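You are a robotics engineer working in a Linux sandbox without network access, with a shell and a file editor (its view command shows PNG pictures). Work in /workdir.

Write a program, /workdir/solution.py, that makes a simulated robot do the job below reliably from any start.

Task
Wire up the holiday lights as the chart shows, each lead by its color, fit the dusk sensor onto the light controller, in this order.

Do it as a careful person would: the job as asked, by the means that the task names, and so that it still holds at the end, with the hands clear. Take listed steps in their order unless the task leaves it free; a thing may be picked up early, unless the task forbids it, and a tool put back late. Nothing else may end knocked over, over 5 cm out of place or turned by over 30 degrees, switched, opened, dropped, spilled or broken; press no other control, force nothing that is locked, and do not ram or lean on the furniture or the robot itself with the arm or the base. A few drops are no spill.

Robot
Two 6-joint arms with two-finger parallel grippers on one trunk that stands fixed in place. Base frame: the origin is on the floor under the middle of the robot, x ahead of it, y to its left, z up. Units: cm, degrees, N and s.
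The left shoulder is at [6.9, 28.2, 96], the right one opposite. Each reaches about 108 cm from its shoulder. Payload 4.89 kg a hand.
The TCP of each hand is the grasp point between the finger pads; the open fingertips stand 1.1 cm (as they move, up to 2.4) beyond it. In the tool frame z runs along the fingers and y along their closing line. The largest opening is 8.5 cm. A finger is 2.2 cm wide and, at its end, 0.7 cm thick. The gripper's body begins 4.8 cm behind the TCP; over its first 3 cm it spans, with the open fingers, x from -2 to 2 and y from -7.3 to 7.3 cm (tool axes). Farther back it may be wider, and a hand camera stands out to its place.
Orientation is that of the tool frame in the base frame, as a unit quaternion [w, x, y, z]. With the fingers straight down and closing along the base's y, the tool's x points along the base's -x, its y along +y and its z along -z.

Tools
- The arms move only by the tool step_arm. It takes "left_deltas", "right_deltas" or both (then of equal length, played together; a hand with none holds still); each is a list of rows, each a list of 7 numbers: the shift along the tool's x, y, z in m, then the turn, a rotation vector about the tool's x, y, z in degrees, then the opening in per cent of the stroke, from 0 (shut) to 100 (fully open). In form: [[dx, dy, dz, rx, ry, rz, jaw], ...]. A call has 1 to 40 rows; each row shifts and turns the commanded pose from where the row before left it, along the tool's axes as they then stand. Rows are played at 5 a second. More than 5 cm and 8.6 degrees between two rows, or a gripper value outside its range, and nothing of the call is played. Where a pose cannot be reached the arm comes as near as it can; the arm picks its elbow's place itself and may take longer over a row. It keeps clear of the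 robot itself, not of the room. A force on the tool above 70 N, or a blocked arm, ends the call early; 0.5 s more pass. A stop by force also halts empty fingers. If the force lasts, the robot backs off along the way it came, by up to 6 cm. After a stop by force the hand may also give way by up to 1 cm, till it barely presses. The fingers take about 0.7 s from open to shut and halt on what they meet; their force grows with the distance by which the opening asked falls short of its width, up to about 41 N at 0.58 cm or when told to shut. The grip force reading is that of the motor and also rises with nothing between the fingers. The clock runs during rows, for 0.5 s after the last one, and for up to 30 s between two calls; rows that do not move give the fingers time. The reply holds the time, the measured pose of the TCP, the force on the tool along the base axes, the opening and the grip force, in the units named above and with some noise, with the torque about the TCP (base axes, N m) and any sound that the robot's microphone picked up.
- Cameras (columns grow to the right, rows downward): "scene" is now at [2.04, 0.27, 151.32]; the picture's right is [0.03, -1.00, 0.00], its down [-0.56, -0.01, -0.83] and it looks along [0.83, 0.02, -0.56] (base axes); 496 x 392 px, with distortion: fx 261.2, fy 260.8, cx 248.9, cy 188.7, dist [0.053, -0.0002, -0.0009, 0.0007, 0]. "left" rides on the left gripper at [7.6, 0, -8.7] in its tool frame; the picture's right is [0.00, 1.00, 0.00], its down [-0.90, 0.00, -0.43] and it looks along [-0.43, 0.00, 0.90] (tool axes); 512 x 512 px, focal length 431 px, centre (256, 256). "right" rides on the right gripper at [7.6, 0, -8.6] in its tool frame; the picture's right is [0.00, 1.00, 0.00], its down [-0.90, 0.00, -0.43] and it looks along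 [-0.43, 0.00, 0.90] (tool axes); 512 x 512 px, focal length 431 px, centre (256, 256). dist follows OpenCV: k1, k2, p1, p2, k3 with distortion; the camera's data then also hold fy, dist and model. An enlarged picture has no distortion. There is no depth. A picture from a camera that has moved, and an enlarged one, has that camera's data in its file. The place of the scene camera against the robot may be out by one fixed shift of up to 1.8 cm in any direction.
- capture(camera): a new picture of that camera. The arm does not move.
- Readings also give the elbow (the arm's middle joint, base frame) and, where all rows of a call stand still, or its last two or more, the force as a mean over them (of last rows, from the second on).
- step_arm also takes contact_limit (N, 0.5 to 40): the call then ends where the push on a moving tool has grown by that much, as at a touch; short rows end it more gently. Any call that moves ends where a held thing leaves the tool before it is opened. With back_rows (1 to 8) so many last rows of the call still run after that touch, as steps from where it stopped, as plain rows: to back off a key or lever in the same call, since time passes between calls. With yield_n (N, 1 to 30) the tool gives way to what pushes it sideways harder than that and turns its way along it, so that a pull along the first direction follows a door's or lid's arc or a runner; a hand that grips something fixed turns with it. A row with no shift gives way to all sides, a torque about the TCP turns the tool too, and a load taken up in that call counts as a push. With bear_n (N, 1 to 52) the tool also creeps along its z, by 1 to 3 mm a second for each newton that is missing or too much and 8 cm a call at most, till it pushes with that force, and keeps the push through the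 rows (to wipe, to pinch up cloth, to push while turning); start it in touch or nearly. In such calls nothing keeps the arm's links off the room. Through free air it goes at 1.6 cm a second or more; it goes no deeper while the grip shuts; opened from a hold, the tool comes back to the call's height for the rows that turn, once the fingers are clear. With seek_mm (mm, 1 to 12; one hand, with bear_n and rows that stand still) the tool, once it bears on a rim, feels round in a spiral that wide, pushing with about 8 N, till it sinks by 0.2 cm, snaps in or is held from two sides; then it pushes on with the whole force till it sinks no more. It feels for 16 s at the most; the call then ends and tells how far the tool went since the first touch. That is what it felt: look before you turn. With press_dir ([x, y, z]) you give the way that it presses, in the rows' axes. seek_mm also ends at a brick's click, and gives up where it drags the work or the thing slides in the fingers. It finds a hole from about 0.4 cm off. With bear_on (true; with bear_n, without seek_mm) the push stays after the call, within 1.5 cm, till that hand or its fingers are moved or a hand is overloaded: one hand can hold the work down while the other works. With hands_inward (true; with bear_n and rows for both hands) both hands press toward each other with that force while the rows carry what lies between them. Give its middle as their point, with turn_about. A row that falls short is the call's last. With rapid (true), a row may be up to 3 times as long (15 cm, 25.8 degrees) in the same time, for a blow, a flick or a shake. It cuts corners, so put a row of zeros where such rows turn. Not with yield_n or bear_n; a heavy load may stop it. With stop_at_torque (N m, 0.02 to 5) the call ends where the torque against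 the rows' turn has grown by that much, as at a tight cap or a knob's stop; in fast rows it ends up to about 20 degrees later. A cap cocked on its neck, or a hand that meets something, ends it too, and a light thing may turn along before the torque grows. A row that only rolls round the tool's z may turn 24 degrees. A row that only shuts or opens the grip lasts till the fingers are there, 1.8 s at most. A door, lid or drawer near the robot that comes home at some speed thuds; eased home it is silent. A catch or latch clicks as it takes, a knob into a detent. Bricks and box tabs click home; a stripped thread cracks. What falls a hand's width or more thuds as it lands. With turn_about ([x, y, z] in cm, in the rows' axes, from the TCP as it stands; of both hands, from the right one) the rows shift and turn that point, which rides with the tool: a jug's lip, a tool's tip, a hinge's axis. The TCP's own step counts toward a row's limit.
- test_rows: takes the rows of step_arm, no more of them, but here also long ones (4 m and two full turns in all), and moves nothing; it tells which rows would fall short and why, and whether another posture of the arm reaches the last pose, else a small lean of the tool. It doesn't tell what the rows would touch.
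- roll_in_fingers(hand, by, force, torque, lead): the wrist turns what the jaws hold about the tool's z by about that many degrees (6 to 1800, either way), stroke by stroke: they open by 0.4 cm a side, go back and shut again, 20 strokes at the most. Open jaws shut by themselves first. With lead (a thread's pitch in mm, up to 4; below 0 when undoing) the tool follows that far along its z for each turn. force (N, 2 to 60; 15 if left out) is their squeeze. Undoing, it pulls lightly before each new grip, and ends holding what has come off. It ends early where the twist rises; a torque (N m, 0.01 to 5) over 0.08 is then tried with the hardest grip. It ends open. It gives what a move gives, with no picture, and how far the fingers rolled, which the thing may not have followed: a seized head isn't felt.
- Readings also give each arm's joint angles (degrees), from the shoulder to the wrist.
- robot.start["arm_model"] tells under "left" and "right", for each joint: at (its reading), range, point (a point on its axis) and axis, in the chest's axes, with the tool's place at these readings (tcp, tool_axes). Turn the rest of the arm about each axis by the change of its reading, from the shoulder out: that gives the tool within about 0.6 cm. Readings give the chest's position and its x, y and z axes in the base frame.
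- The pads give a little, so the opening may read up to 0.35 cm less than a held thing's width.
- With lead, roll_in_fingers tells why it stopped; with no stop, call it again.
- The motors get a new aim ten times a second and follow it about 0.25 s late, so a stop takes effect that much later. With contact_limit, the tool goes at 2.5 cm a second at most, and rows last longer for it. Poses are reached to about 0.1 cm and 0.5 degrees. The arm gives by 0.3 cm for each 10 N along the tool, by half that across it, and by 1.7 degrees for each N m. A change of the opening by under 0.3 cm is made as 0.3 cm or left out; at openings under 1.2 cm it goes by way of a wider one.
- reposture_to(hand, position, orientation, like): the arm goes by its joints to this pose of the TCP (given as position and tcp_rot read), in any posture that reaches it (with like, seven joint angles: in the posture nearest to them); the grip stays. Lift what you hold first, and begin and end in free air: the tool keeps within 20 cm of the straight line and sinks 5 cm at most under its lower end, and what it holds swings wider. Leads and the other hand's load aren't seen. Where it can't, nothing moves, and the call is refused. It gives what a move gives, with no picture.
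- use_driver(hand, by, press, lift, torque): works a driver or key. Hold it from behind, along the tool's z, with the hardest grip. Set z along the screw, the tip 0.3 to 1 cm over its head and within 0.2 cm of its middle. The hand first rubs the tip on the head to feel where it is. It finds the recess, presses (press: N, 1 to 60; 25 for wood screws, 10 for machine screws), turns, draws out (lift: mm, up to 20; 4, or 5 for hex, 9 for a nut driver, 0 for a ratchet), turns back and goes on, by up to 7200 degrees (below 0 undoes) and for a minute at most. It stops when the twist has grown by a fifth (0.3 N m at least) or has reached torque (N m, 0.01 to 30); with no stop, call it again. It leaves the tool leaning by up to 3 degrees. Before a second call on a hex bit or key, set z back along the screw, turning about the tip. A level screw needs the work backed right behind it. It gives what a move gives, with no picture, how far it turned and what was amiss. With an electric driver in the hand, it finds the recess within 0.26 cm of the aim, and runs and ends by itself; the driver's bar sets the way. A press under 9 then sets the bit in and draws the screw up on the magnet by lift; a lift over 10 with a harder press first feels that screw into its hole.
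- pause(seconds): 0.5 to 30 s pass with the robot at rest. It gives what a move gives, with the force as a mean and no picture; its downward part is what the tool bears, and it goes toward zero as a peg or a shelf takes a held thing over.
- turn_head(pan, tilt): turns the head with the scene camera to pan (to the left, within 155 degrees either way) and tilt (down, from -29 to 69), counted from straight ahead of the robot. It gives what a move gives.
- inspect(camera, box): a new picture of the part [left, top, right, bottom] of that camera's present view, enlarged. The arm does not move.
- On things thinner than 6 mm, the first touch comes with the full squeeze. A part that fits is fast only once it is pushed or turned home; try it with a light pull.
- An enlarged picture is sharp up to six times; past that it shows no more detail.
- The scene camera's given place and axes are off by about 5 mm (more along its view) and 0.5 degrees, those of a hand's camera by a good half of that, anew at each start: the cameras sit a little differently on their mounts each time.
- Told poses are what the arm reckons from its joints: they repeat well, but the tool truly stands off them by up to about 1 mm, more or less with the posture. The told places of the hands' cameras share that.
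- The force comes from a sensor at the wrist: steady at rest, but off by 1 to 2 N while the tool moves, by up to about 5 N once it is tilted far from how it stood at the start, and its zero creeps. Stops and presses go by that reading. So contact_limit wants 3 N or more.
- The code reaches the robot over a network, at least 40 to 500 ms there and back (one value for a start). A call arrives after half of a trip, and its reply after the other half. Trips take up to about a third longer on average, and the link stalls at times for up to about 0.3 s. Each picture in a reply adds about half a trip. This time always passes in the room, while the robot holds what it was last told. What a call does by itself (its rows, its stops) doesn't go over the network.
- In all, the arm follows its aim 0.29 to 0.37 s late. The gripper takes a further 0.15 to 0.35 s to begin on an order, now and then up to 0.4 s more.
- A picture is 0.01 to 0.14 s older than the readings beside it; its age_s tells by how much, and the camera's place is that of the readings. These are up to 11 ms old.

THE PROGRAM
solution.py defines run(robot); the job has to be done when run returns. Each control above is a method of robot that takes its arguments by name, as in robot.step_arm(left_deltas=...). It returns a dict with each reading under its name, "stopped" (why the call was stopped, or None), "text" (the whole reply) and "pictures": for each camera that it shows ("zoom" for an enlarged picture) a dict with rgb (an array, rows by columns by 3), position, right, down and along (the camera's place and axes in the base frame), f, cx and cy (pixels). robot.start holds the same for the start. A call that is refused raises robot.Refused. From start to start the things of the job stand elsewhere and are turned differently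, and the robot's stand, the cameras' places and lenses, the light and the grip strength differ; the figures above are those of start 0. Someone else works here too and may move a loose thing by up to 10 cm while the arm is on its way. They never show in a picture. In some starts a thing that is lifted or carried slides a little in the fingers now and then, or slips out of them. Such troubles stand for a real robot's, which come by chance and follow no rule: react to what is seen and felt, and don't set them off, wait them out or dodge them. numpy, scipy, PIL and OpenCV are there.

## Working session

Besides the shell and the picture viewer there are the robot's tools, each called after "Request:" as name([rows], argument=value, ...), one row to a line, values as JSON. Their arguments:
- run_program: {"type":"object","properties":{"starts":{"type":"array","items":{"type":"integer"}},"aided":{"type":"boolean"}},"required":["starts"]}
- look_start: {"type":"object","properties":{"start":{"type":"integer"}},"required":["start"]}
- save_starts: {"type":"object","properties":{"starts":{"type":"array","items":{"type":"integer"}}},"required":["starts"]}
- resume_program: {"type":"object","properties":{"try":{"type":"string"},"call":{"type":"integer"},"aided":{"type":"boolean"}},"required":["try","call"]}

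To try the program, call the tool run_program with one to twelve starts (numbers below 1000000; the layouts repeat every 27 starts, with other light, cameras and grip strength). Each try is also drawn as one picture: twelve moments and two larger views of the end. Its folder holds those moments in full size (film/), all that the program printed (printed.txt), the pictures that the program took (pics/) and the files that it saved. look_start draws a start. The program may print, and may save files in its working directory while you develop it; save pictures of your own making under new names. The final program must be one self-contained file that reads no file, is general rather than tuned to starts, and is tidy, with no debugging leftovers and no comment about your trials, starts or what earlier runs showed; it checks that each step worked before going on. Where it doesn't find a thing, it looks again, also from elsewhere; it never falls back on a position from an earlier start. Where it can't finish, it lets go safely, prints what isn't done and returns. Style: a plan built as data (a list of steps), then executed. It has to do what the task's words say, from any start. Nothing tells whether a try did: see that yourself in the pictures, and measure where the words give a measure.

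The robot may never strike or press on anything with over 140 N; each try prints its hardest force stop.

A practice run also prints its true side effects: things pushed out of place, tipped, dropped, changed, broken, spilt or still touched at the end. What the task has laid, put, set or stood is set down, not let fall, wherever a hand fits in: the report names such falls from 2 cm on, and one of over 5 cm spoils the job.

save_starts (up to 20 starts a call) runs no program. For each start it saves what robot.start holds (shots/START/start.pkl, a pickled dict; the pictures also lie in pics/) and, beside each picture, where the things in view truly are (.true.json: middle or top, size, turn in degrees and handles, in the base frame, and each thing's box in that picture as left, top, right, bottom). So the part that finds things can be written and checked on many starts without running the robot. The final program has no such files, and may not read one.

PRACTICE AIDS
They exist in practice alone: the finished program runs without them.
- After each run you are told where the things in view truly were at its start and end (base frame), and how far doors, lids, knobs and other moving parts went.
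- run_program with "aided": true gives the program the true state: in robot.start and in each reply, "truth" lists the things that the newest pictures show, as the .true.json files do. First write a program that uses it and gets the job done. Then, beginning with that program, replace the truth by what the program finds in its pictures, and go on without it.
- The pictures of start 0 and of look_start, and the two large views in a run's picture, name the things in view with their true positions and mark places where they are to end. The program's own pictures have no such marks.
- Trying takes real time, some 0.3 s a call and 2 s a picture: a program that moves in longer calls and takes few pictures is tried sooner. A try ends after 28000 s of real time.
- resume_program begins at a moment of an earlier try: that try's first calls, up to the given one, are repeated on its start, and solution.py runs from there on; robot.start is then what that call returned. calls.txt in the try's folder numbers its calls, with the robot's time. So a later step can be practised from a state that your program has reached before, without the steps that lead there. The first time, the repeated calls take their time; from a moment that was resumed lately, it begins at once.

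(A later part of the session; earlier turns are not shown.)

View /workdir/pics/a.png

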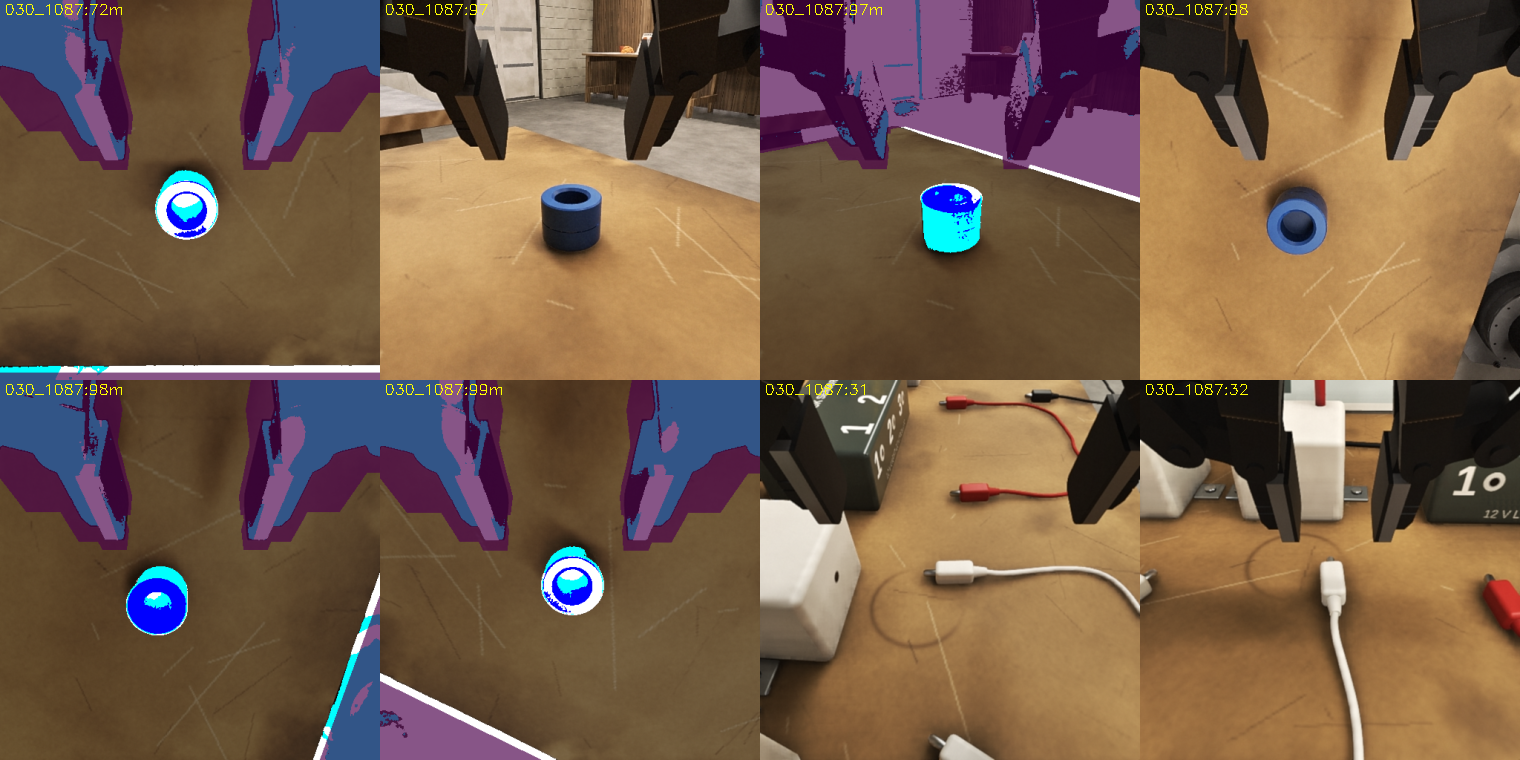

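```bash
cd /workdir; cat mk.sh; wc -l src/*; cat src/a_base.py src/b_vision.py
```

```text
#!/bin/bash
cd /workdir; cat src/*.py > solution.py; [ "$1" = final ] || cat dev/hook.py >> solution.py; [ "$1" = stress ] && cat dev/stress.py >> solution.py; wc -l solution.py; python dev/smoke.py | tail -n 3 | cut -c1-150
  233 src/a_base.py
  308 src/b_vision.py
  224 src/c_things.py
  131 src/d_arm.py
  321 src/e_cell.py
  346 src/f_job.py
 1563 total
"""Wire the holiday lights as the chart shows, then fit the dusk sensor.

Each hand camera is first calibrated on the controller's sockets. From then on all places are in
the bench frame: the origin lies on the table under the middle socket, x points into the sockets,
y to the left and z up. Units are cm, degrees and N.
"""
import itertools
from collections.abc import Callable
from contextlib import suppress
from dataclasses import dataclass, field, replace
from functools import cached_property

import cv2
import numpy as np
from scipy.optimize import least_squares
from scipy.spatial import cKDTree
from scipy.spatial.transform import Rotation
from scipy.special import expit

X, Y, Z = np.eye(3)

# The hand, in the tool frame.
STROKE = 8.5
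CAMERA_PLACE = np.array([7.6, 0.0, -8.7])
CAMERA_AXIS = np.array([-0.43, 0.0, 0.903])

# The arm: where the left one's first two axes meet, and its lengths from there to the TCP.
SHOULDER = np.array([6.0, 42.0, 96.0])
ARM_LENGTH, ARM_OFFSET, WRIST_LENGTH, HAND_LENGTH = 81.5, 13.3, 10.0, 24.2
WRIST_RADIUS = 5.4
ROLL_LIMIT = 170.0
STIFFNESS = 40.0

# Ways of working: the distance for hovering, the x of the lane for carrying leads, and forces.
HOVER, LANE = 7.0, -11.0
TOUCH, CARRY_GUARD, TEST_PULL, FIRM_PUSH = 4.0, 7.0, 2.0, 52.0
CALIBRATION_VIEWS = [(34, 0, 30, 0), (22, 12, 15, 0), (20, -15, 45, 0), (22, -40, 22, 0), (26, -5, 25, -25)]

# How far from the middle socket things are looked for, along x and y, and how far along y they are put.
TABLE_DEPTH, TABLE_WIDTH, WORK_WIDTH = 45.0, 73.0, 66.0

# The controller.
SOCKET_HEIGHT = 3.8
OUTPUTS = np.array([[0.0, y, SOCKET_HEIGHT] for y in (6.0, 0.0, -6.0)])
POST_SEAT = np.array([7.0, -7.0, 7.2])
POST_LENGTH = 1.2

# The leads. A plug's frame lies in the middle of its body, with x along the pin.
LEAD_COLOURS = ("red", "white", "black")
LEAD_LENGTH = 40.0
STRETCH = (-11.0, 30.0)
CABLE_WIDTH = 0.4
PLUG_HALF = np.array([1.4, 0.7, 0.7])
PIN_LENGTH = 1.0

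# The dusk sensor. Its frame lies in the middle of its blue body, with z through the dome.
SENSOR_RADIUS = 1.7
SENSOR_HALF = 1.4
SENSOR_SEAT, SENSOR_TOP = POST_SEAT + SENSOR_HALF * Z, POST_SEAT + 2 * SENSOR_HALF * Z
UPRIGHT, LYING, UPSIDE_DOWN = range(3)

# The lights, by the colour that they and their pictures on the chart have.
LIGHTS = {"tree": "green", "star": "yellow", "cane": "red"}
HUES = {"green": (-0.85, -0.53), "yellow": (0.15, -0.99), "red": (1.0, 0.0)}

# Their wire figures, as upright slabs: half the width, the foot and the top of each.
ORNAMENTS = {"tree": [(1.0, 7, 9), (6.5, 8.5, 28)], "cane": [(3.0, 7, 10), (7.0, 10, 28)],
             "star": [(0.8, 7, 12), (4.4, 11.2, 13), (4.0, 13, 16.5), (7.0, 16.5, 26)]}

# The chart, from the middle of its sheet: the rows' heights, and the columns of drawn plugs and of lights.
CHART_HALF = np.array([0.5, 21.0, 14.85])
CHART_HEIGHT, CHART_LEAN = 13.55, 29.5
CHART_ROWS = (5.75, -1.85, -9.45)
CHART_PLUGS, CHART_ICONS = -9.5, -15.0


class Setback(Exception):
    """An attempt came to nothing; its step may be tried afresh."""


class Awkward(Setback):
    """A setback that may come from the way a thing lies."""


# ---------------------------------------------------------------------------------------- geometry

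def unit(v):
    return v / np.linalg.norm(v, axis=-1, keepdims=True)


def turn(axis, degrees=1.0):
    return Rotation.from_rotvec(np.radians(degrees) * np.asarray(axis, float)).as_matrix()


def bearing(v):
    return np.degrees(np.arctan2(v[1], v[0]))


def elevation(v):
    return np.degrees(np.arcsin(unit(v)[2]))


def attitude(heading=0.0, pitch=0.0, lean=0.0):
    """Tool axes: fingers down, pitched forward, leant to the left, then turned to a heading."""
    return turn(Z, heading) @ turn(X, lean) @ turn(Y, -pitch) @ np.diag([-1.0, 1.0, -1.0])


def corners(half):
    return np.array(list(itertools.product((-1, 1), repeat=3))) * half


def ring(radius, level, count=16):
    angles = np.linspace(0, 2 * np.pi, count, endpoint=False)
    return np.column_stack([radius * np.cos(angles), radius * np.sin(angles), np.full(count, level)])


def turned(*profile):
    """Points on a body of revolution about z, given by radii and their levels."""
    return np.vstack([ring(radius, level) for radius, level in profile])


def lattice(xs, ys, zs):
    """Points at all combinations of the coordinates, one of which is a single value."""
    return np.stack(np.meshgrid(xs, ys, zs, indexing="ij"), -1).squeeze().astype(float)


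@dataclass
class Pose:
    p: np.ndarray = field(default_factory=lambda: np.zeros(3))
    R: np.ndarray = field(default_factory=lambda: np.eye(3))

    def __post_init__(self):
        self.p = np.asarray(self.p, float)

    def __matmul__(self, other):
        return Pose(self.place(other.p), self.R @ other.R)

    def place(self, points):
        return np.asarray(points) @ self.R.T + self.p

    def local(self, points):
        return (np.asarray(points) - self.p) @ self.R

    def inverse(self):
        return Pose(-self.R.T @ self.p, self.R.T)

    def twist(self):
        return Rotation.from_matrix(self.R).as_rotvec(degrees=True)

    def shifted(self, by):
        return Pose(self.p + by, self.R)

    def backed(self, distance):
        return self.shifted(-distance * self.R[:, 2])

    def is_near(self, other, distance, degrees):
        change = self.inverse() @ other
        return np.linalg.norm(change.p) < distance and np.linalg.norm(change.twist()) < degrees

    def way_to(self, other, stride, swing=8.0):
        """Evenly spaced poses that lead to another pose, that one included."""
        shift = other.p - self.p
        twist = (self.inverse() @ other).twist()
        count = int(max(np.linalg.norm(shift) / stride, np.linalg.norm(twist) / swing)) + 1
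        return [Pose(self.p + shift * k / count, self.R @ turn(twist, k / count)) for k in range(1, count + 1)]


@dataclass
class Box:
    pose: Pose
    half: np.ndarray

    @classmethod
    def between(cls, low, high):
        return cls(Pose(np.add(low, high) / 2), np.subtract(high, low) / 2)

    @property
    def top(self):
        return self.pose.p[2] + self.half[2]

    def shifted(self, by):
        return Box(self.pose.shifted(by), self.half)

    def corners(self, margin=0.0):
        return self.pose.place(corners(np.add(self.half, margin)))

    def may_hide(self, point, eye):
        """False where a point and an eye lie before the same face."""
        a, b = self.pose.local([point, eye])
        return not ((a * b > 0) & (np.minimum(np.abs(a), np.abs(b)) > self.half)).any()

    def distance(self, points):
        beyond = np.abs(self.pose.local(points)) - self.half
        return np.linalg.norm(np.maximum(beyond, 0), axis=-1) + np.minimum(beyond.max(-1), 0)


UNDER_TABLE = Box.between((-200, -200, -9), (200, 200, -0.45))
CONTROLLER = Box.between((0, -10, 0), (10, 10, 6))
POST_SHOULDER = Box.between(POST_SEAT - (1.1, 1.1, 1.2), POST_SEAT + (1.1, 1.1, 0))
CONTROLLER_FITTINGS = (Box.between((3.8, -12.4, 0), (6.2, 12.4, 0.5)), Box(Pose(POST_SEAT), np.array([0.8, 0.8, POST_LENGTH])))
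LIGHT_BASE = Box.between((0, -4, 0), (9, 4, 7))
LIGHT_FLANGE = Box.between((3.3, -6.4, 0), (5.7, 6.4, 0.5))


def ornament(light):
    return [Box.between((6.45, -half, low), (7.55, half, high)) for half, low, high in ORNAMENTS[light]]


def looking_at(point, distance, axes):
    """The tool pose that has a point in the middle of the hand camera's picture."""
    return Pose(point - axes @ (CAMERA_PLACE + distance * CAMERA_AXIS), axes)


def fingertip(opening):
    """How far the fingertips stand beyond the TCP: they swing on links."""
    return 1.1 + 0.925 * (np.sqrt(5.715 ** 2 - (opening / 2 - 0.5) ** 2) - 4.31)


def hand_spheres(opening):
    """The hand as spheres (x, y, z, radius) in the tool frame."""
    y, tip = opening / 2, fingertip(opening)
    quarter = [(0.8, y + 0.35, tip - 0.33, 0.35), (0.45, y + 0.7, tip - 1.3, 0.7), (0.45, y + 0.7, tip - 2.3, 0.7),
               (0.45, y + 0.7, tip - 3.3, 0.7), (0.9, y + 0.8, -2.3, 1.0), (0.55, y + 2.7, -3.1, 0.85),
               (0.55, y / 2 + 4.4, -5.3, 0.9), (0.55, 6.1, -7.5, 0.85), (0, 2.3, -4.2, 1.9), (0, 1.8, -6.3, 1.95),
               (0, 2.6, -8.3, 1.95), (0, 2.0, -10.5, 1.9), (2.2, 1.0, -11.3, 1.5)]
    mirrored = [(a * x, b * y, z, r) for x, y, z, r in quarter for a in (-1, 1) for b in (-1, 1)]
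    barrel = [(0, 0, z, 3.9) for z in np.arange(-13.5, -28, -2.25)]
    connector = [(-4.6, y, z, 0.9) for y in (-0.8, 0.8) for z in (-8.9, -10.9)]
    camera = [(8.1, 0, -9.8, 1.95), (5.3, 0, -11.2, 0.9)]
    return np.array(mirrored + barrel + connector + camera)



# ------------------------------------------------------------------------------------------ vision

def disc(size):
    size = int(size) // 2 * 2 + 1
    return cv2.getStructuringElement(cv2.MORPH_ELLIPSE, (size, size))


def grown(mask, size):
    return cv2.dilate(mask.astype(np.uint8), disc(size)) > 0


def opened(mask, size):
    return cv2.morphologyEx(mask.astype(np.uint8), cv2.MORPH_OPEN, disc(size)) > 0


def closed(mask, size):
    return ~opened(~mask, size)


def filled(mask):
    """A mask without specks, each of its patches grown to its convex hull."""
    mask = opened(mask, 3).astype(np.uint8)
    for outline in cv2.findContours(mask, cv2.RETR_EXTERNAL, cv2.CHAIN_APPROX_SIMPLE)[0]:
        cv2.fillConvexPoly(mask, cv2.convexHull(outline), 1)
    return mask > 0


def lookup(image, pixels):
    """An image's values at pixels; zero outside the picture."""
    places = pixels.astype(np.float32).reshape(len(pixels), -1, 2)
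    values = cv2.remap(image.astype(np.float32), places, None, cv2.INTER_LINEAR)
    return values.reshape(pixels.shape[:-1] + image.shape[2:])


def outside(pixels, points):
    """How far pixels lie outside the convex hull of points; below zero within it."""
    hull = points[cv2.convexHull(points.astype(np.float32), returnPoints=False).ravel()]
    normals = unit(np.roll(hull, -1, 0) - hull)[:, ::-1] * (1, -1)
    return (pixels @ normals.T - (hull * normals).sum(1)).max(1)


def tints(rgb):
    """Redness, blueness and lightness of each pixel, as logarithms."""
    r, g, b = np.moveaxis(np.log(cv2.GaussianBlur(rgb.astype(np.float32), (0, 0), 0.7) + 4), -1, 0)
    return np.dstack([r - g, b - g, g])


@dataclass
class View:
    """A picture with its camera's pose, what blocks the sight, and the table's near edge."""
    rgb: np.ndarray
    pose: Pose
    f: float
    centre: np.ndarray
    fingers: tuple = ()
    solids: tuple = ()
    edge: float = -TABLE_DEPTH

    def project(self, points):
        local = self.pose.local(points)
        return self.centre + self.f * local[..., :2] / np.maximum(local[..., 2:], 0.5)

    def rays(self, pixels):
        flat = (np.asarray(pixels, float) - self.centre) / self.f
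        return unit(np.concatenate([flat, np.ones_like(flat[..., :1])], -1)) @ self.pose.R.T

    def on_plane(self, pixels, normal, level):
        rays = self.rays(pixels)
        return self.pose.p + rays * ((level - self.pose.p @ normal) / (rays @ normal))[..., None]

    def scale(self, points):
        """Pixels to the centimetre at points."""
        return self.f / np.maximum(self.pose.local(points)[..., 2], 0.5)

    @cached_property
    def table_scale(self):
        return min(self.scale(self.on_plane(self.centre, Z, 0)), 31)

    def sample(self, image, points):
        return lookup(image, self.project(points))

    def cover(self, shapes):
        """The pixels that convex shapes, given by their corners, take up."""
        mask = np.zeros(self.rgb.shape[:2], np.uint8)
        for points in shapes:
            if self.pose.local(points)[:, 2].max() > 0.5:
                cv2.fillConvexPoly(mask, cv2.convexHull(self.project(points).round().astype(np.int32)), 1)
        return mask > 0

    @cached_property
    def ground(self):
        """For each pixel, the point that it shows at the height of a cable on the table."""
        return self.on_plane(np.dstack(np.indices(self.rgb.shape[:2])[::-1]), Z, CABLE_WIDTH / 2)

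    def unhidden(self, point=None):
        """The pixels without fingers and solids; given a point, only the solids before it count."""
        solids = [box.corners(0.25) for box in self.solids if point is None or box.may_hide(point, self.pose.p)]
        return ~self.cover((*self.fingers, *solids))

    @cached_property
    def table(self):
        """The pixels that show the table top or what lies loose on it."""
        x, y, _ = np.moveaxis(self.ground, -1, 0)
        return self.unhidden() & (self.edge < x) & (x < TABLE_DEPTH) & (np.abs(y) < TABLE_WIDTH)

    @cached_property
    def contrasts(self):
        """Redness, blueness and lightness against the wood of the table."""
        values = tints(self.rgb)
        warm = self.table & (values[..., 0] - values[..., 1] > 0.4)
        return np.moveaxis(values - np.median(values[warm] if warm.any() else values[0], 0), -1, 0)

    @cached_property
    def colours(self):
        """A mask for each colour."""
        red, blue, light = self.contrasts
        wood = (np.abs(red) < 0.2) & (np.abs(blue) < 0.17)
        around = [cv2.GaussianBlur((wood * v).astype(np.float32), (0, 0), 14) for v in (light, 1)]
        light = light - around[0] / (around[1] + 0.003)
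        masks = {"red": red > 0.5, "blue": (blue > 0.75) & (red < -0.45),
                 "green": (red < -0.55) & (blue < 0.25), "yellow": (blue < -0.22) & (red < 0.05)}
        plain = ~(masks["red"] | masks["blue"] | masks["green"])
        masks["white"] = plain & (blue > 0.25) & (red < 0.0) & (light > -0.2)
        masks["black"] = plain & (blue - 0.35 * light > 0.4) & (red < 0.1) & (light <= -0.2)
        masks["wood"] = wood
        return masks

    @cached_property
    def sensor(self):
        """The pixels of the sensor, whose dome and dark rim might pass for leads."""
        return grown(filled(self.colours["blue"]), 13)

    @cached_property
    def top(self):
        """The table's wood, with the leads that lie on it taken in."""
        return self.table & closed(opened(self.colours["wood"], 3), 2.6 * self.table_scale)

    def leads(self, colours):
        """The pixels of leads of these colours on the table, without specks."""
        mask = np.zeros_like(self.table)
        for colour in colours:
            _, labels = cv2.connectedComponents((self.colours[colour] & self.top & ~self.sensor).astype(np.uint8))
            areas = np.bincount(labels.ravel(), self.scale(self.ground).ravel() ** -2.0)
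            mask |= (labels > 0) & (areas[labels] > 1.2)
        return mask

    def room(self, points, colours):
        """How far the table is bare round points, where only leads of these colours count."""
        bare = np.pad((self.top & ~self.leads(colours))[1:-1, 1:-1], 1).astype(np.uint8)
        return self.sample(cv2.distanceTransform(bare, cv2.DIST_L2, 5), points) / self.scale(points)


def find_holes(view):
    """Small dark spots with a light rim all round: the pixel and the width in pixels of each."""
    blue = cv2.GaussianBlur(view.rgb[..., 2].astype(np.float32), (0, 0), 0.6)
    light = cv2.morphologyEx(blue, cv2.MORPH_CLOSE, disc(21))
    holes = []
    for share in (0.55, 0.7):
        dark = (blue < share * light).astype(np.uint8)
        count, labels, stats, _ = cv2.connectedComponentsWithStats(dark, connectivity=4)
        for k in range(1, count):
            left, top, width, height, area = stats[k]
            if not (6 <= area <= 350 and area > 0.4 * width * height and max(width, height) < 3 * min(width, height)):
                continue
            if min(left, top) < 4 or left + width + 4 > blue.shape[1] or top + height + 4 > blue.shape[0]:
                continue
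            window = np.s_[top - 4:top + height + 4, left - 4:left + width + 4]
            spot, wider = (grown(labels[window] == k, size) for size in (3, 5))
            rim = blue[window][wider & ~spot]
            level = np.median(rim)
            if level < 70 or rim.min() < 0.5 * level or blue[window][spot].min() > 0.55 * level:
                continue
            weight = np.clip(0.85 * level - blue[window], 0, None) * spot
            rows, columns = np.mgrid[window]
            pixel = np.array([(weight * columns).sum(), (weight * rows).sum()]) / weight.sum()
            if all(np.linalg.norm(pixel - other) > 3 for other, _ in holes):
                holes.append((pixel, max(width, height)))
    return holes


def find_outputs(view):
    """The controller's three sockets: their pixels, from the left, and their middle in space."""
    grey = view.rgb.mean(2)
    best = None
    for trio in itertools.combinations(find_holes(view), 3):
        pixels = np.array(sorted((pixel for pixel, _ in trio), key=lambda pixel: -pixel[0]))
        a, b, c = view.rays(pixels)
        ka, kc = np.linalg.lstsq(np.column_stack([a, c]), 2 * b, rcond=None)[0]
        along = unit(ka * a - kc * c)
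        distance = np.linalg.norm(OUTPUTS[0] - OUTPUTS[2]) / np.linalg.norm(ka * a - kc * c)
        bend = distance * np.linalg.norm((ka * a + kc * c) / 2 - b)
        if bend > 0.1 or abs(along[2]) > 0.1 or along[1] < 0.8:
            continue
        middle = view.pose.p + distance * b
        widths = np.array([width for _, width in trio]) / view.scale(middle)
        rims, beside = (view.sample(grey, middle + np.outer(OUTPUTS[:, 1] - off, along)) for off in (0.52, 1.6))
        if 0.35 < widths.min() and widths.max() < 1.05 and (beside < 0.7 * rims).all():
            if best is None or bend + abs(along[2]) < best[0]:
                best = bend + abs(along[2]), pixels, middle
    return best and best[1:]


def fit_calibration(sightings):
    """The camera's seat on the hand and the bench's pose, from several sightings of the outputs."""
    def unpack(v):
        return Pose(v[:3], turn(v[3:6])), Pose(v[6:9], turn(Z, v[9]))

    def misfit(v):
        mount, bench = unpack(v)
        errors = [replace(view, pose=view.pose @ mount).project(bench.place(OUTPUTS)) - pixels
                  for view, pixels, _ in sightings]
        return np.concatenate([np.ravel(errors), v[:6]])

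    fit = least_squares(misfit, np.r_[np.zeros(6), sightings[-1][2] - OUTPUTS[1], 0.0], loss="soft_l1")
    if np.abs(fit.fun[:-6]).max() > 2.5:
        raise Setback("the sightings of the controller disagree")
    return unpack(fit.x)


def find_lights(view):
    """The socket of each light in view, told apart by the colour of the stem above it."""
    found = {}
    for pixel, width in find_holes(view):
        socket = view.on_plane(pixel, X, 0)
        if abs(socket[2] - SOCKET_HEIGHT) > 0.7 or not 0.3 < width / view.scale(socket) < 1.1:
            continue
        face = view.sample(view.rgb.min(2), socket + ring(2.2, 0)[:, ::-1])
        stem = lattice(6.5, socket[1] + np.arange(-3.2, 3.2, 0.1), np.arange(7, 9, 0.1))
        shares = {name: view.sample(view.colours[colour], stem).mean() for name, colour in LIGHTS.items()}
        name = max(shares, key=shares.get)
        if face.min() > 90 and shares[name] > 0.03:
            found[name] = socket
    return found


def is_empty(view, socket):
    """Whether a socket's hole shows."""
    return any(np.linalg.norm(view.on_plane(pixel, X, 0) - socket) < 0.4 for pixel, _ in find_holes(view))


def other_leads(colour):
    return [other for other in LEAD_COLOURS if other != colour]


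def lead_points(views, colours):
    """Points of the table on which leads of these colours lie."""
    points = np.vstack([view.ground[view.leads(colours)] for view in views])
    return points[points[:, 0] < 8]


def gap_between(points, others):
    return cKDTree(others).query(points)[0].min(initial=np.inf)


def find_edge(view):
    """The x of the table's near edge."""
    xs = np.arange(-5, -45, -0.2)
    wood = view.sample(view.colours["wood"], lattice(xs, view.pose.p[1] + np.arange(-12, 12, 0.2), 0)).mean(1)
    return xs[np.argmax(np.append(wood[:-1], 0) < 0.2)]


def find_chart(view):
    """The chart's pose: its origin is the middle of the sheet, with z up the sheet and x into it."""
    _, blue, light = view.contrasts
    paper = filled((blue > 0.28) & (light > 0.05) & view.unhidden())
    outlines, _ = cv2.findContours(paper.astype(np.uint8), cv2.RETR_EXTERNAL, cv2.CHAIN_APPROX_NONE)
    outline = max(outlines, key=cv2.contourArea, default=None)
    if outline is None or cv2.contourArea(outline) < 15000:
        return None
    outline = outline[:, 0]
    outline = outline[(np.abs(outline - view.centre) < view.centre - 2).all(1)]

    def pose(v):
        return Pose([v[0], v[1], CHART_HEIGHT], turn(Z, v[2]) @ turn(Y, CHART_LEAN))

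    def errors(v):
        return outside(outline, view.project(pose(v).place(corners(CHART_HALF * (0, 1, 1)))))

    middle = view.on_plane(outline.mean(0), Z, CHART_HEIGHT)
    rough = least_squares(errors, [middle[0], middle[1], 0.0], loss="soft_l1")
    fine = least_squares(errors, rough.x, loss="cauchy")
    return pose(fine.x) if np.percentile(np.abs(fine.fun), 60) < 2 else None


def read_chart(view, chart):
    """For each output, the lead's colour and the light that its row shows; None if that is unclear."""
    values, visible = tints(view.rgb), view.unhidden()

    def patch(image, y, z, width, height):
        points = lattice(0, y + np.linspace(-width, width, 30) / 2, z + np.linspace(-height, height, 30) / 2)
        return view.sample(image, chart.place(points.reshape(-1, 3)))

    leads, icons = [], []
    for z in CHART_ROWS:
        paper = np.median(patch(values, CHART_PLUGS, z, 5.0, 5.0), 0)
        red, _, light = np.median(patch(values, CHART_PLUGS, z, 1.4, 0.8), 0) - paper
        leads.append("red" if red > 0.4 else "black" if light < -0.5 else "white")
        icon, weights = (patch(image, CHART_ICONS, z, 6.0, 6.5) for image in (values, visible))
        icons.append(weights @ (icon - paper)[:, :2] / len(weights))

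    def likeness(lights):
        return sum(icon @ HUES[LIGHTS[light]] for icon, light in zip(icons, lights))

    *_, second, best = sorted(itertools.permutations(LIGHTS), key=likeness)
    clear = len(set(leads)) == len(leads) and likeness(best) - likeness(second) > 0.06
    return list(zip(leads, best)) if clear else None
```

```bash
cd /workdir; cat src/c_things.py src/d_arm.py
```

```text
# ------------------------------------------------------------------------------------ loose things

@dataclass
class Fit:
    """How a part goes home.

    Pushed inward with the probe's force, it goes deeper than the entry only where it has found its way in.
    It feels for that at the offsets (along the closing line and across it), and round each in a spiral.
    """
    inward: np.ndarray
    length: float
    probe: float
    entry: float
    offsets: list
    spiral: float = 0.0


@dataclass
class Thing:
    """Something loose that rests at a level: on the table or on top of a box."""
    colour: str
    pose: Pose
    level: float = 0.0
    misfit: float = 0.0
    triangulated: bool = False

    def __str__(self):
        return f"{self.colour} {type(self).__name__.lower()}"

    @classmethod
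    def find(cls, view, colour, supports=()):
        """All things of this kind and colour in a picture."""
        mask = cls.silhouette(view, colour)
        depth = cv2.distanceTransform(mask.astype(np.uint8), cv2.DIST_L2, 5) / view.scale(view.ground)
        _, _, stats, middles = cv2.connectedComponentsWithStats((depth > 0.48).astype(np.uint8))

        def fitted(pixel, level, rest, headings):
            place = view.on_plane(pixel, Z, level + rest.p[2])
            guesses = [cls(colour, Pose(place, turn(Z, heading) @ rest.R), level) for heading in headings]
            return cls.match(view, mask, guesses[0].telling(view) | view.colours["wood"], guesses)

        found = []
        for pixel in middles[1:][np.argsort(-stats[1:, cv2.CC_STAT_AREA])][:6]:
            under = [box.top for box in supports if box.distance(view.on_plane(pixel, Z, box.top + 1.4)) < 1.6]
            usual, *others = (fitted(pixel, level, *rest) for level in [0.0] + under for rest in cls.rests)
            found.append(min([usual, *others], key=lambda thing: thing.misfit + 0.06 * (thing is not usual)))
        return distinct(thing for thing in found if thing.misfit < cls.worst_misfit)

    @classmethod
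    def match(cls, view, mask, known, guesses):
        """Shift and turn the best guesses till their outline fits a mask, and give the one that fits best."""
        scale = view.scale(guesses[0].pose.p)
        span = np.arange(-3.4, 3.41, 0.1)
        offsets = lattice(span, span, 0)[..., :2]
        pixels = view.project(guesses[0].pose.p) + scale * offsets[np.linalg.norm(offsets, axis=-1) < span[-1]]
        seen, weight = (lookup(image, pixels) for image in (mask, known))
        swing = 30 if len(guesses) > 1 else 0  # a single guess stands for a round outline

        def moved(thing, v):
            return replace(thing, pose=Pose(thing.pose.p + (v[0], v[1], 0), turn(Z, swing * v[2]) @ thing.pose.R))

        def cover(thing, part, swell):
            return expit((swell - outside(pixels, view.project(thing.pose.place(part))) / scale) / 0.04)

        def differences(thing, swell):
            drawing = np.zeros(len(pixels))
            for value, part in thing.parts(view):
                drawing += (value - drawing) * cover(thing, part, swell)
            return weight * (drawing - seen)

        def errors(v, thing):
            return np.append(differences(moved(thing, v), 0.15 * np.tanh(v[3] / 0.15)), [v[2], 20 * v[3]])

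        guesses = sorted(guesses, key=lambda guess: np.square(differences(guess, 0)).sum())[:4]
        fits = [least_squares(errors, np.zeros(4), args=(guess,), ftol=1e-3, max_nfev=25) for guess in guesses]
        fit, guess = min(zip(fits, guesses), key=lambda pair: pair[0].cost)
        best = moved(guess, fit.x)
        area, near = (np.max([cover(best, part, swell) for _, part in best.parts(view)], 0) for swell in (0, 0.45))
        return replace(best, misfit=(near @ fit.fun[:-2] ** 2 + 0.5 * (1 - weight) @ area + 1) / (area.sum() + 1))

    def restings(self, spot, heading, rest=0):
        """Poses in which it can be laid on a spot of the table, those nearest to a heading first."""
        pose, _ = self.rests[rest]
        return [Pose(spot + pose.p, turn(Z, heading + spin) @ pose.R) for spin in sorted(range(-150, 181, 30), key=abs)]

    def along(self, places, pitches):
        """Approaches (offset, heading, pitch) with the fingers on either side of its x axis."""
        axis = self.pose.R[:, 0]
        return [(place * axis, bearing(ahead), pitch + elevation(ahead))
                for place, ahead, pitch in itertools.product(places, (axis, -axis), pitches)]

    def grasps(self, firm):
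        """Tool poses that take it by its sides, the handiest first; if asked, only those firm enough to push with."""
        tips = corners([1.1, self.width / 2, 0]) + fingertip(self.width) * Z
        for offset, *angles in self.approaches() + ([] if firm else self.makeshifts()):
            grasp = Pose(self.pose.p + offset, attitude(*angles)).backed(self.depth)
            lacking = self.level + 0.1 - grasp.place(tips)[:, 2].min()
            yield grasp.backed(max(lacking, 0) / -grasp.R[2, 2])


class Plug(Thing):
    width, opening, depth, lift = 2 * PLUG_HALF[1], 2.9, 1.8, 4.4
    clear_misfit, worst_misfit, doubt = 0.13, 0.3, 2.5
    fit = Fit(X, PIN_LENGTH, probe=20.0, entry=0.33,
              offsets=[(0, 0.06), (0, 0.3), (0, -0.18), (0, 0.55), (0.25, 0.1), (-0.25, 0.1), (0, 0.8), (0, -0.42)])
    rests = [(Pose(PLUG_HALF[2] * Z), range(0, 360, 30))]
    body = np.vstack([corners(PLUG_HALF - 0.13 * (1 - axis)) for axis in (X, Y, Z)])
    boot = turned((0.52, -1.4), (0.33, -2.4))[:, ::-1]
    cable = turned((0.2, -2.4), (0.2, -4.5))[:, ::-1]
    pin = turned((0.27, 1.4), (0.27, 2.4))[:, ::-1]

    @staticmethod
    def telling(view):
        """The pixels that tell whether it is there."""
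        return view.table & (view.ground[..., 0] < 16) & ~view.sensor

    @classmethod
    def silhouette(cls, view, colour):
        """Its colour, with the glints in it."""
        own = view.colours[colour] & cls.telling(view)
        return own | closed(own, 1.4 * view.table_scale) & view.colours["white"]

    def triangulate(self, sightings):
        """Its pose in space, from eyes and the level plugs that it looks like from there."""
        rays = [unit(seen.pose.p - eye) for eye, seen in sightings]
        across = [np.eye(3) - np.outer(ray, ray) for ray in rays]
        place = np.linalg.solve(sum(across), sum(side @ eye for side, (eye, _) in zip(across, sightings)))
        axes = np.array([seen.pose.R[:, 0] for _, seen in sightings])
        axis = np.linalg.svd(unit(np.cross(rays, axes)))[2][-1]
        axis = axis * np.sign(axis @ axes.sum(0))
        return replace(self, pose=Pose(place, turn(Z, bearing(axis)) @ turn(Y, -elevation(axis))), triangulated=True)

    def parts(self, _view):
        return [(1.0, self.body), (1.0, self.boot), (1.0, self.cable), (0.4, self.pin)]

    def approaches(self):
        return self.along([-0.3], (15, 24, 32, 5, -10, -25))

    def makeshifts(self):
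        return self.along([-1.2, 1.2], (15, 0, 30, -15, -30, 40, -40))


class Cable(Thing):
    """A short stretch of a lead, with x along it. The pads sink in by half its width."""
    width, opening, depth, lift = CABLE_WIDTH / 2, 2.0, 2.2, 1.5
    rests = [(Pose(CABLE_WIDTH / 2 * Z), [0])]

    @classmethod
    def find(cls, view, colour, supports=()):
        """The stretches that are straight and have room for a finger on either side."""
        points = lead_points([view], [colour])
        found = []
        for near in cKDTree(points).query_ball_point(points[::10], 2.0):
            if len(near) > 20:
                spreads, axes = np.linalg.eigh(np.cov(points[near].T))
                pose = Pose(points[near].mean(0), turn(Z, (bearing(axes[:, 2]) + 45) % 180 - 45))
                found.append(cls(colour, pose, misfit=spreads[1] / spreads[2]))
        sides = np.array([stretch.pose.place([1.4 * Y, -1.4 * Y]) for stretch in found])
        rooms = view.room(sides, LEAD_COLOURS).min(1) if found else []
        return [stretch for stretch, room in zip(found, rooms) if stretch.misfit < 0.05 and room > 0.7]

    def approaches(self):
        return self.along([0.0], (15, 0, 30, -15, 40))

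    def makeshifts(self):
        return []


class Sensor(Thing):
    width, opening, depth, lift = 2 * SENSOR_RADIUS, 4.6, 1.3, 4.4
    clear_misfit, worst_misfit, doubt = 0.08, 0.5, 15.0
    fit = Fit(-Z, POST_LENGTH, probe=10.0, entry=0.65, offsets=[(0, 0), (0, 0.4), (0, -0.4)], spiral=0.7)
    rests = [(Pose(SENSOR_HALF * Z), [0]), (Pose(SENSOR_RADIUS * Z, turn(Y, 90)), range(0, 360, 30)),
             (Pose(SENSOR_HALF * Z, turn(Y, 180)), [0])]
    body = turned((1.5, -SENSOR_HALF), (SENSOR_RADIUS, -1.2), (SENSOR_RADIUS, 1.15), (1.45, SENSOR_HALF))
    dome = turned((1.05, SENSOR_HALF), (0.85, 1.65), (0.4, 1.8))

    @staticmethod
    def silhouette(view, colour):
        """One on the blue body and two on the dome."""
        core = filled(view.colours[colour])
        body = filled(grown(core, 5) & (view.contrasts[1] > 0.4) | core)
        shaded = core & ~view.colours[colour] & (view.contrasts[2] > -1.0)
        dome = opened(view.colours["white"] & (core | grown(core, 21) & view.table) | shaded, 5)
        return np.maximum(body, 2 * dome) * (view.ground[..., 0] < TABLE_DEPTH)

    @property
    def on_post(self):
        return np.linalg.norm(self.pose.p - SENSOR_SEAT) < 1.5

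    def telling(self, view):
        return view.unhidden(self.pose.p)

    def parts(self, view):
        """What is drawn of it, from the back to the front."""
        parts = [(1.0, self.body), (2.0, self.dome)]
        return parts if self.pose.local(view.pose.p)[2] > SENSOR_HALF else parts[::-1]

    def ways(self, rise, pitches, leans=(0,), step=10):
        axis = self.pose.R[:, 2]
        if abs(axis[2]) < 0.5:
            return [(min(rise, 0.6) * Z, bearing(ahead), pitch) for pitch in pitches for ahead in (axis, -axis)]
        ways = itertools.product([rise * Z], range(-180, 180, step), pitches, leans)
        return sorted(ways, key=lambda way: abs(way[1]) / 6 + abs(way[2] - 15))

    def approaches(self):
        return self.ways(0.2, (15, 25, 5, 33, -15, -25))

    def makeshifts(self):
        steep = [sign * pitch for pitch in range(20, 47, 2) for sign in (1, -1)]
        return self.ways(0.7, range(-42, 43, 7)) + self.ways(1.3, steep, (0, 6, -6), step=3)


def nearest(things, place):
    return min(things, key=lambda thing: np.linalg.norm(thing.pose.p - place))


def distinct(things):
    """The clearest sighting of each thing, the clearest first."""
    things = sorted(things, key=lambda thing: thing.misfit)
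    return [thing for k, thing in enumerate(things)
            if all(np.linalg.norm(thing.pose.p - other.pose.p) > 1.3 for other in things[:k])]


# -------------------------------------------------------------------------------------------- arms

class Link:
    """The robot, with its newest readings and what it has heard."""

    def __init__(self, robot):
        self.robot = robot
        self.readings = robot.start
        self.heard = ""

    def call(self, tool, **arguments):
        try:
            reply = getattr(self.robot, tool)(**arguments)
        except self.robot.Refused as refusal:
            raise Setback(f"{tool} was refused: {refusal}") from refusal
        self.readings = {**self.readings, **reply}
        self.heard += str(reply.get("heard") or "")
        return reply


class Arm:
    """One arm, with the bench's pose and its camera's seat as that arm has measured them."""

    def __init__(self, link, name):
        self.link = link
        self.name = name
        self.side = 1 if name == "left" else -1
        self.bench = Pose()
        self.mount = Pose()
        self.opening = STROKE
        self.strain = np.zeros(3)  # how far the commanded pose has been driven past the measured one
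        self.tare = np.zeros(3)
        self.load = None  # the thing in the fingers, with its pose in the tool frame
        self.origin = None  # the pose in which that thing lay

    def read(self, what):
        return self.link.readings[f"{self.name}_{what}"]

    @property
    def pose(self):
        w, x, y, z = self.read("tcp_rot")
        return self.bench.inverse() @ Pose(self.read("position"), Rotation.from_quat([x, y, z, w]).as_matrix())

    @property
    def width(self):
        return self.read("grip_width")

    @property
    def force(self):
        return np.array(self.read("ft_force")) @ self.bench.R

    @property
    def rest(self):
        return self.bench.inverse() @ Pose([50, 50 * self.side, 106], attitude(0, 10))

    def posture(self, pose):
        """For a tool pose: the reach to spare, the last joint's angle, and the wrist as spheres."""
        shoulder = self.bench.local(SHOULDER * (1, self.side, 1))
        last = pose.backed(HAND_LENGTH).p
        span = max(np.linalg.norm((last - shoulder)[:2]), ARM_OFFSET)
        ahead, across, _ = turn(Z, bearing(last - shoulder) + self.side * np.degrees(np.arcsin(ARM_OFFSET / span))).T
        axis = unit(np.cross(pose.R[:, 2], across))
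        middle = last - WRIST_LENGTH * axis
        spare = ARM_LENGTH - np.hypot((middle - shoulder) @ ahead, (middle - shoulder)[2])
        centres = [(last + middle) / 2, middle - 2 * axis] + [middle + k * self.side * across for k in (0, 5, 10, 14, 18)]
        return spare, bearing(-axis @ pose.R), np.column_stack([centres, np.full(len(centres), WRIST_RADIUS)])

    def way(self, start, end, stride):
        """Poses from one pose to another, turning the way round that the last joint can go."""
        roll = self.posture(end)[1] - self.posture(start)[1]
        if abs(roll) < 100:
            return start.way_to(end, stride)
        stops = [start] + [Pose(start.p + k * (end.p - start.p), turn(Z, k * roll) @ start.R) for k in (1 / 3, 2 / 3)]
        return [pose for here, there in zip(stops, stops[1:] + [end]) for pose in here.way_to(there, stride)]

    def row(self, shift=(0, 0, 0), twist=(0, 0, 0)):
        return [float(v) for v in (*np.divide(shift, 100), *twist, 100 * self.opening / STROKE)]

    def play(self, rows, **options):
        """Play rows; True if they all ran."""
        for first in range(0, len(rows), 40):
            reply = self.link.call("step_arm", **{f"{self.name}_deltas": rows[first:first + 40]}, **options)
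            if reply["stopped"]:
                self.strain = np.zeros(3)
                self.link.call("pause", seconds=1.0)
            if self.load and self.width < 0.4 * self.load.width:
                lost, self.load = self.load, None
                raise Setback(f"the {lost} slipped out of the fingers")
            if reply["stopped"]:
                return False
        return True

    def go(self, *poses, stride=4.0, guard=None):
        """Move through poses, stopping at a push of the guard's size; True if it got there."""
        path = [self.pose.shifted(self.strain)]
        for pose in poses:
            path += self.way(path[-1], pose, stride)
        self.strain = np.zeros(3)
        moves = [here.inverse() @ there for here, there in itertools.pairwise(path)]
        rows = [self.row(move.p, move.twist()) for move in moves] + [self.row()]
        return self.play(rows, contact_limit=guard) if guard else self.play(rows)

    def grip(self, opening):
        self.opening = opening
        self.play([self.row()] * 4)

    def seek(self, direction, force, width):
        """Bear on a rim and feel round in a spiral till the tool sinks."""
        self.play([self.row()] * 3, bear_n=force, seek_mm=10 * width, press_dir=(direction @ self.pose.R).tolist())

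    def bear(self, direction, force, travel):
        """Creep one way, giving way to the sides, till the tool pushes with a force or something is heard.

        False if it goes the whole travel without that.
        """
        start, heard = self.pose.p, self.link.heard
        for _ in range(30):
            here, felt = self.pose, self.force - self.tare
            missing = force + felt @ direction
            if missing <= 0 or self.link.heard != heard:
                return True
            if np.linalg.norm(here.p - start) > travel:
                break
            aside = felt - felt @ direction * direction
            step = np.clip(missing / STIFFNESS, 0.05, 0.3) * direction + 0.4 * aside / STIFFNESS
            if not self.play([self.row(step @ here.R), self.row()]):
                return True
            self.strain += step - (self.pose.p - here.p)
        return False
```

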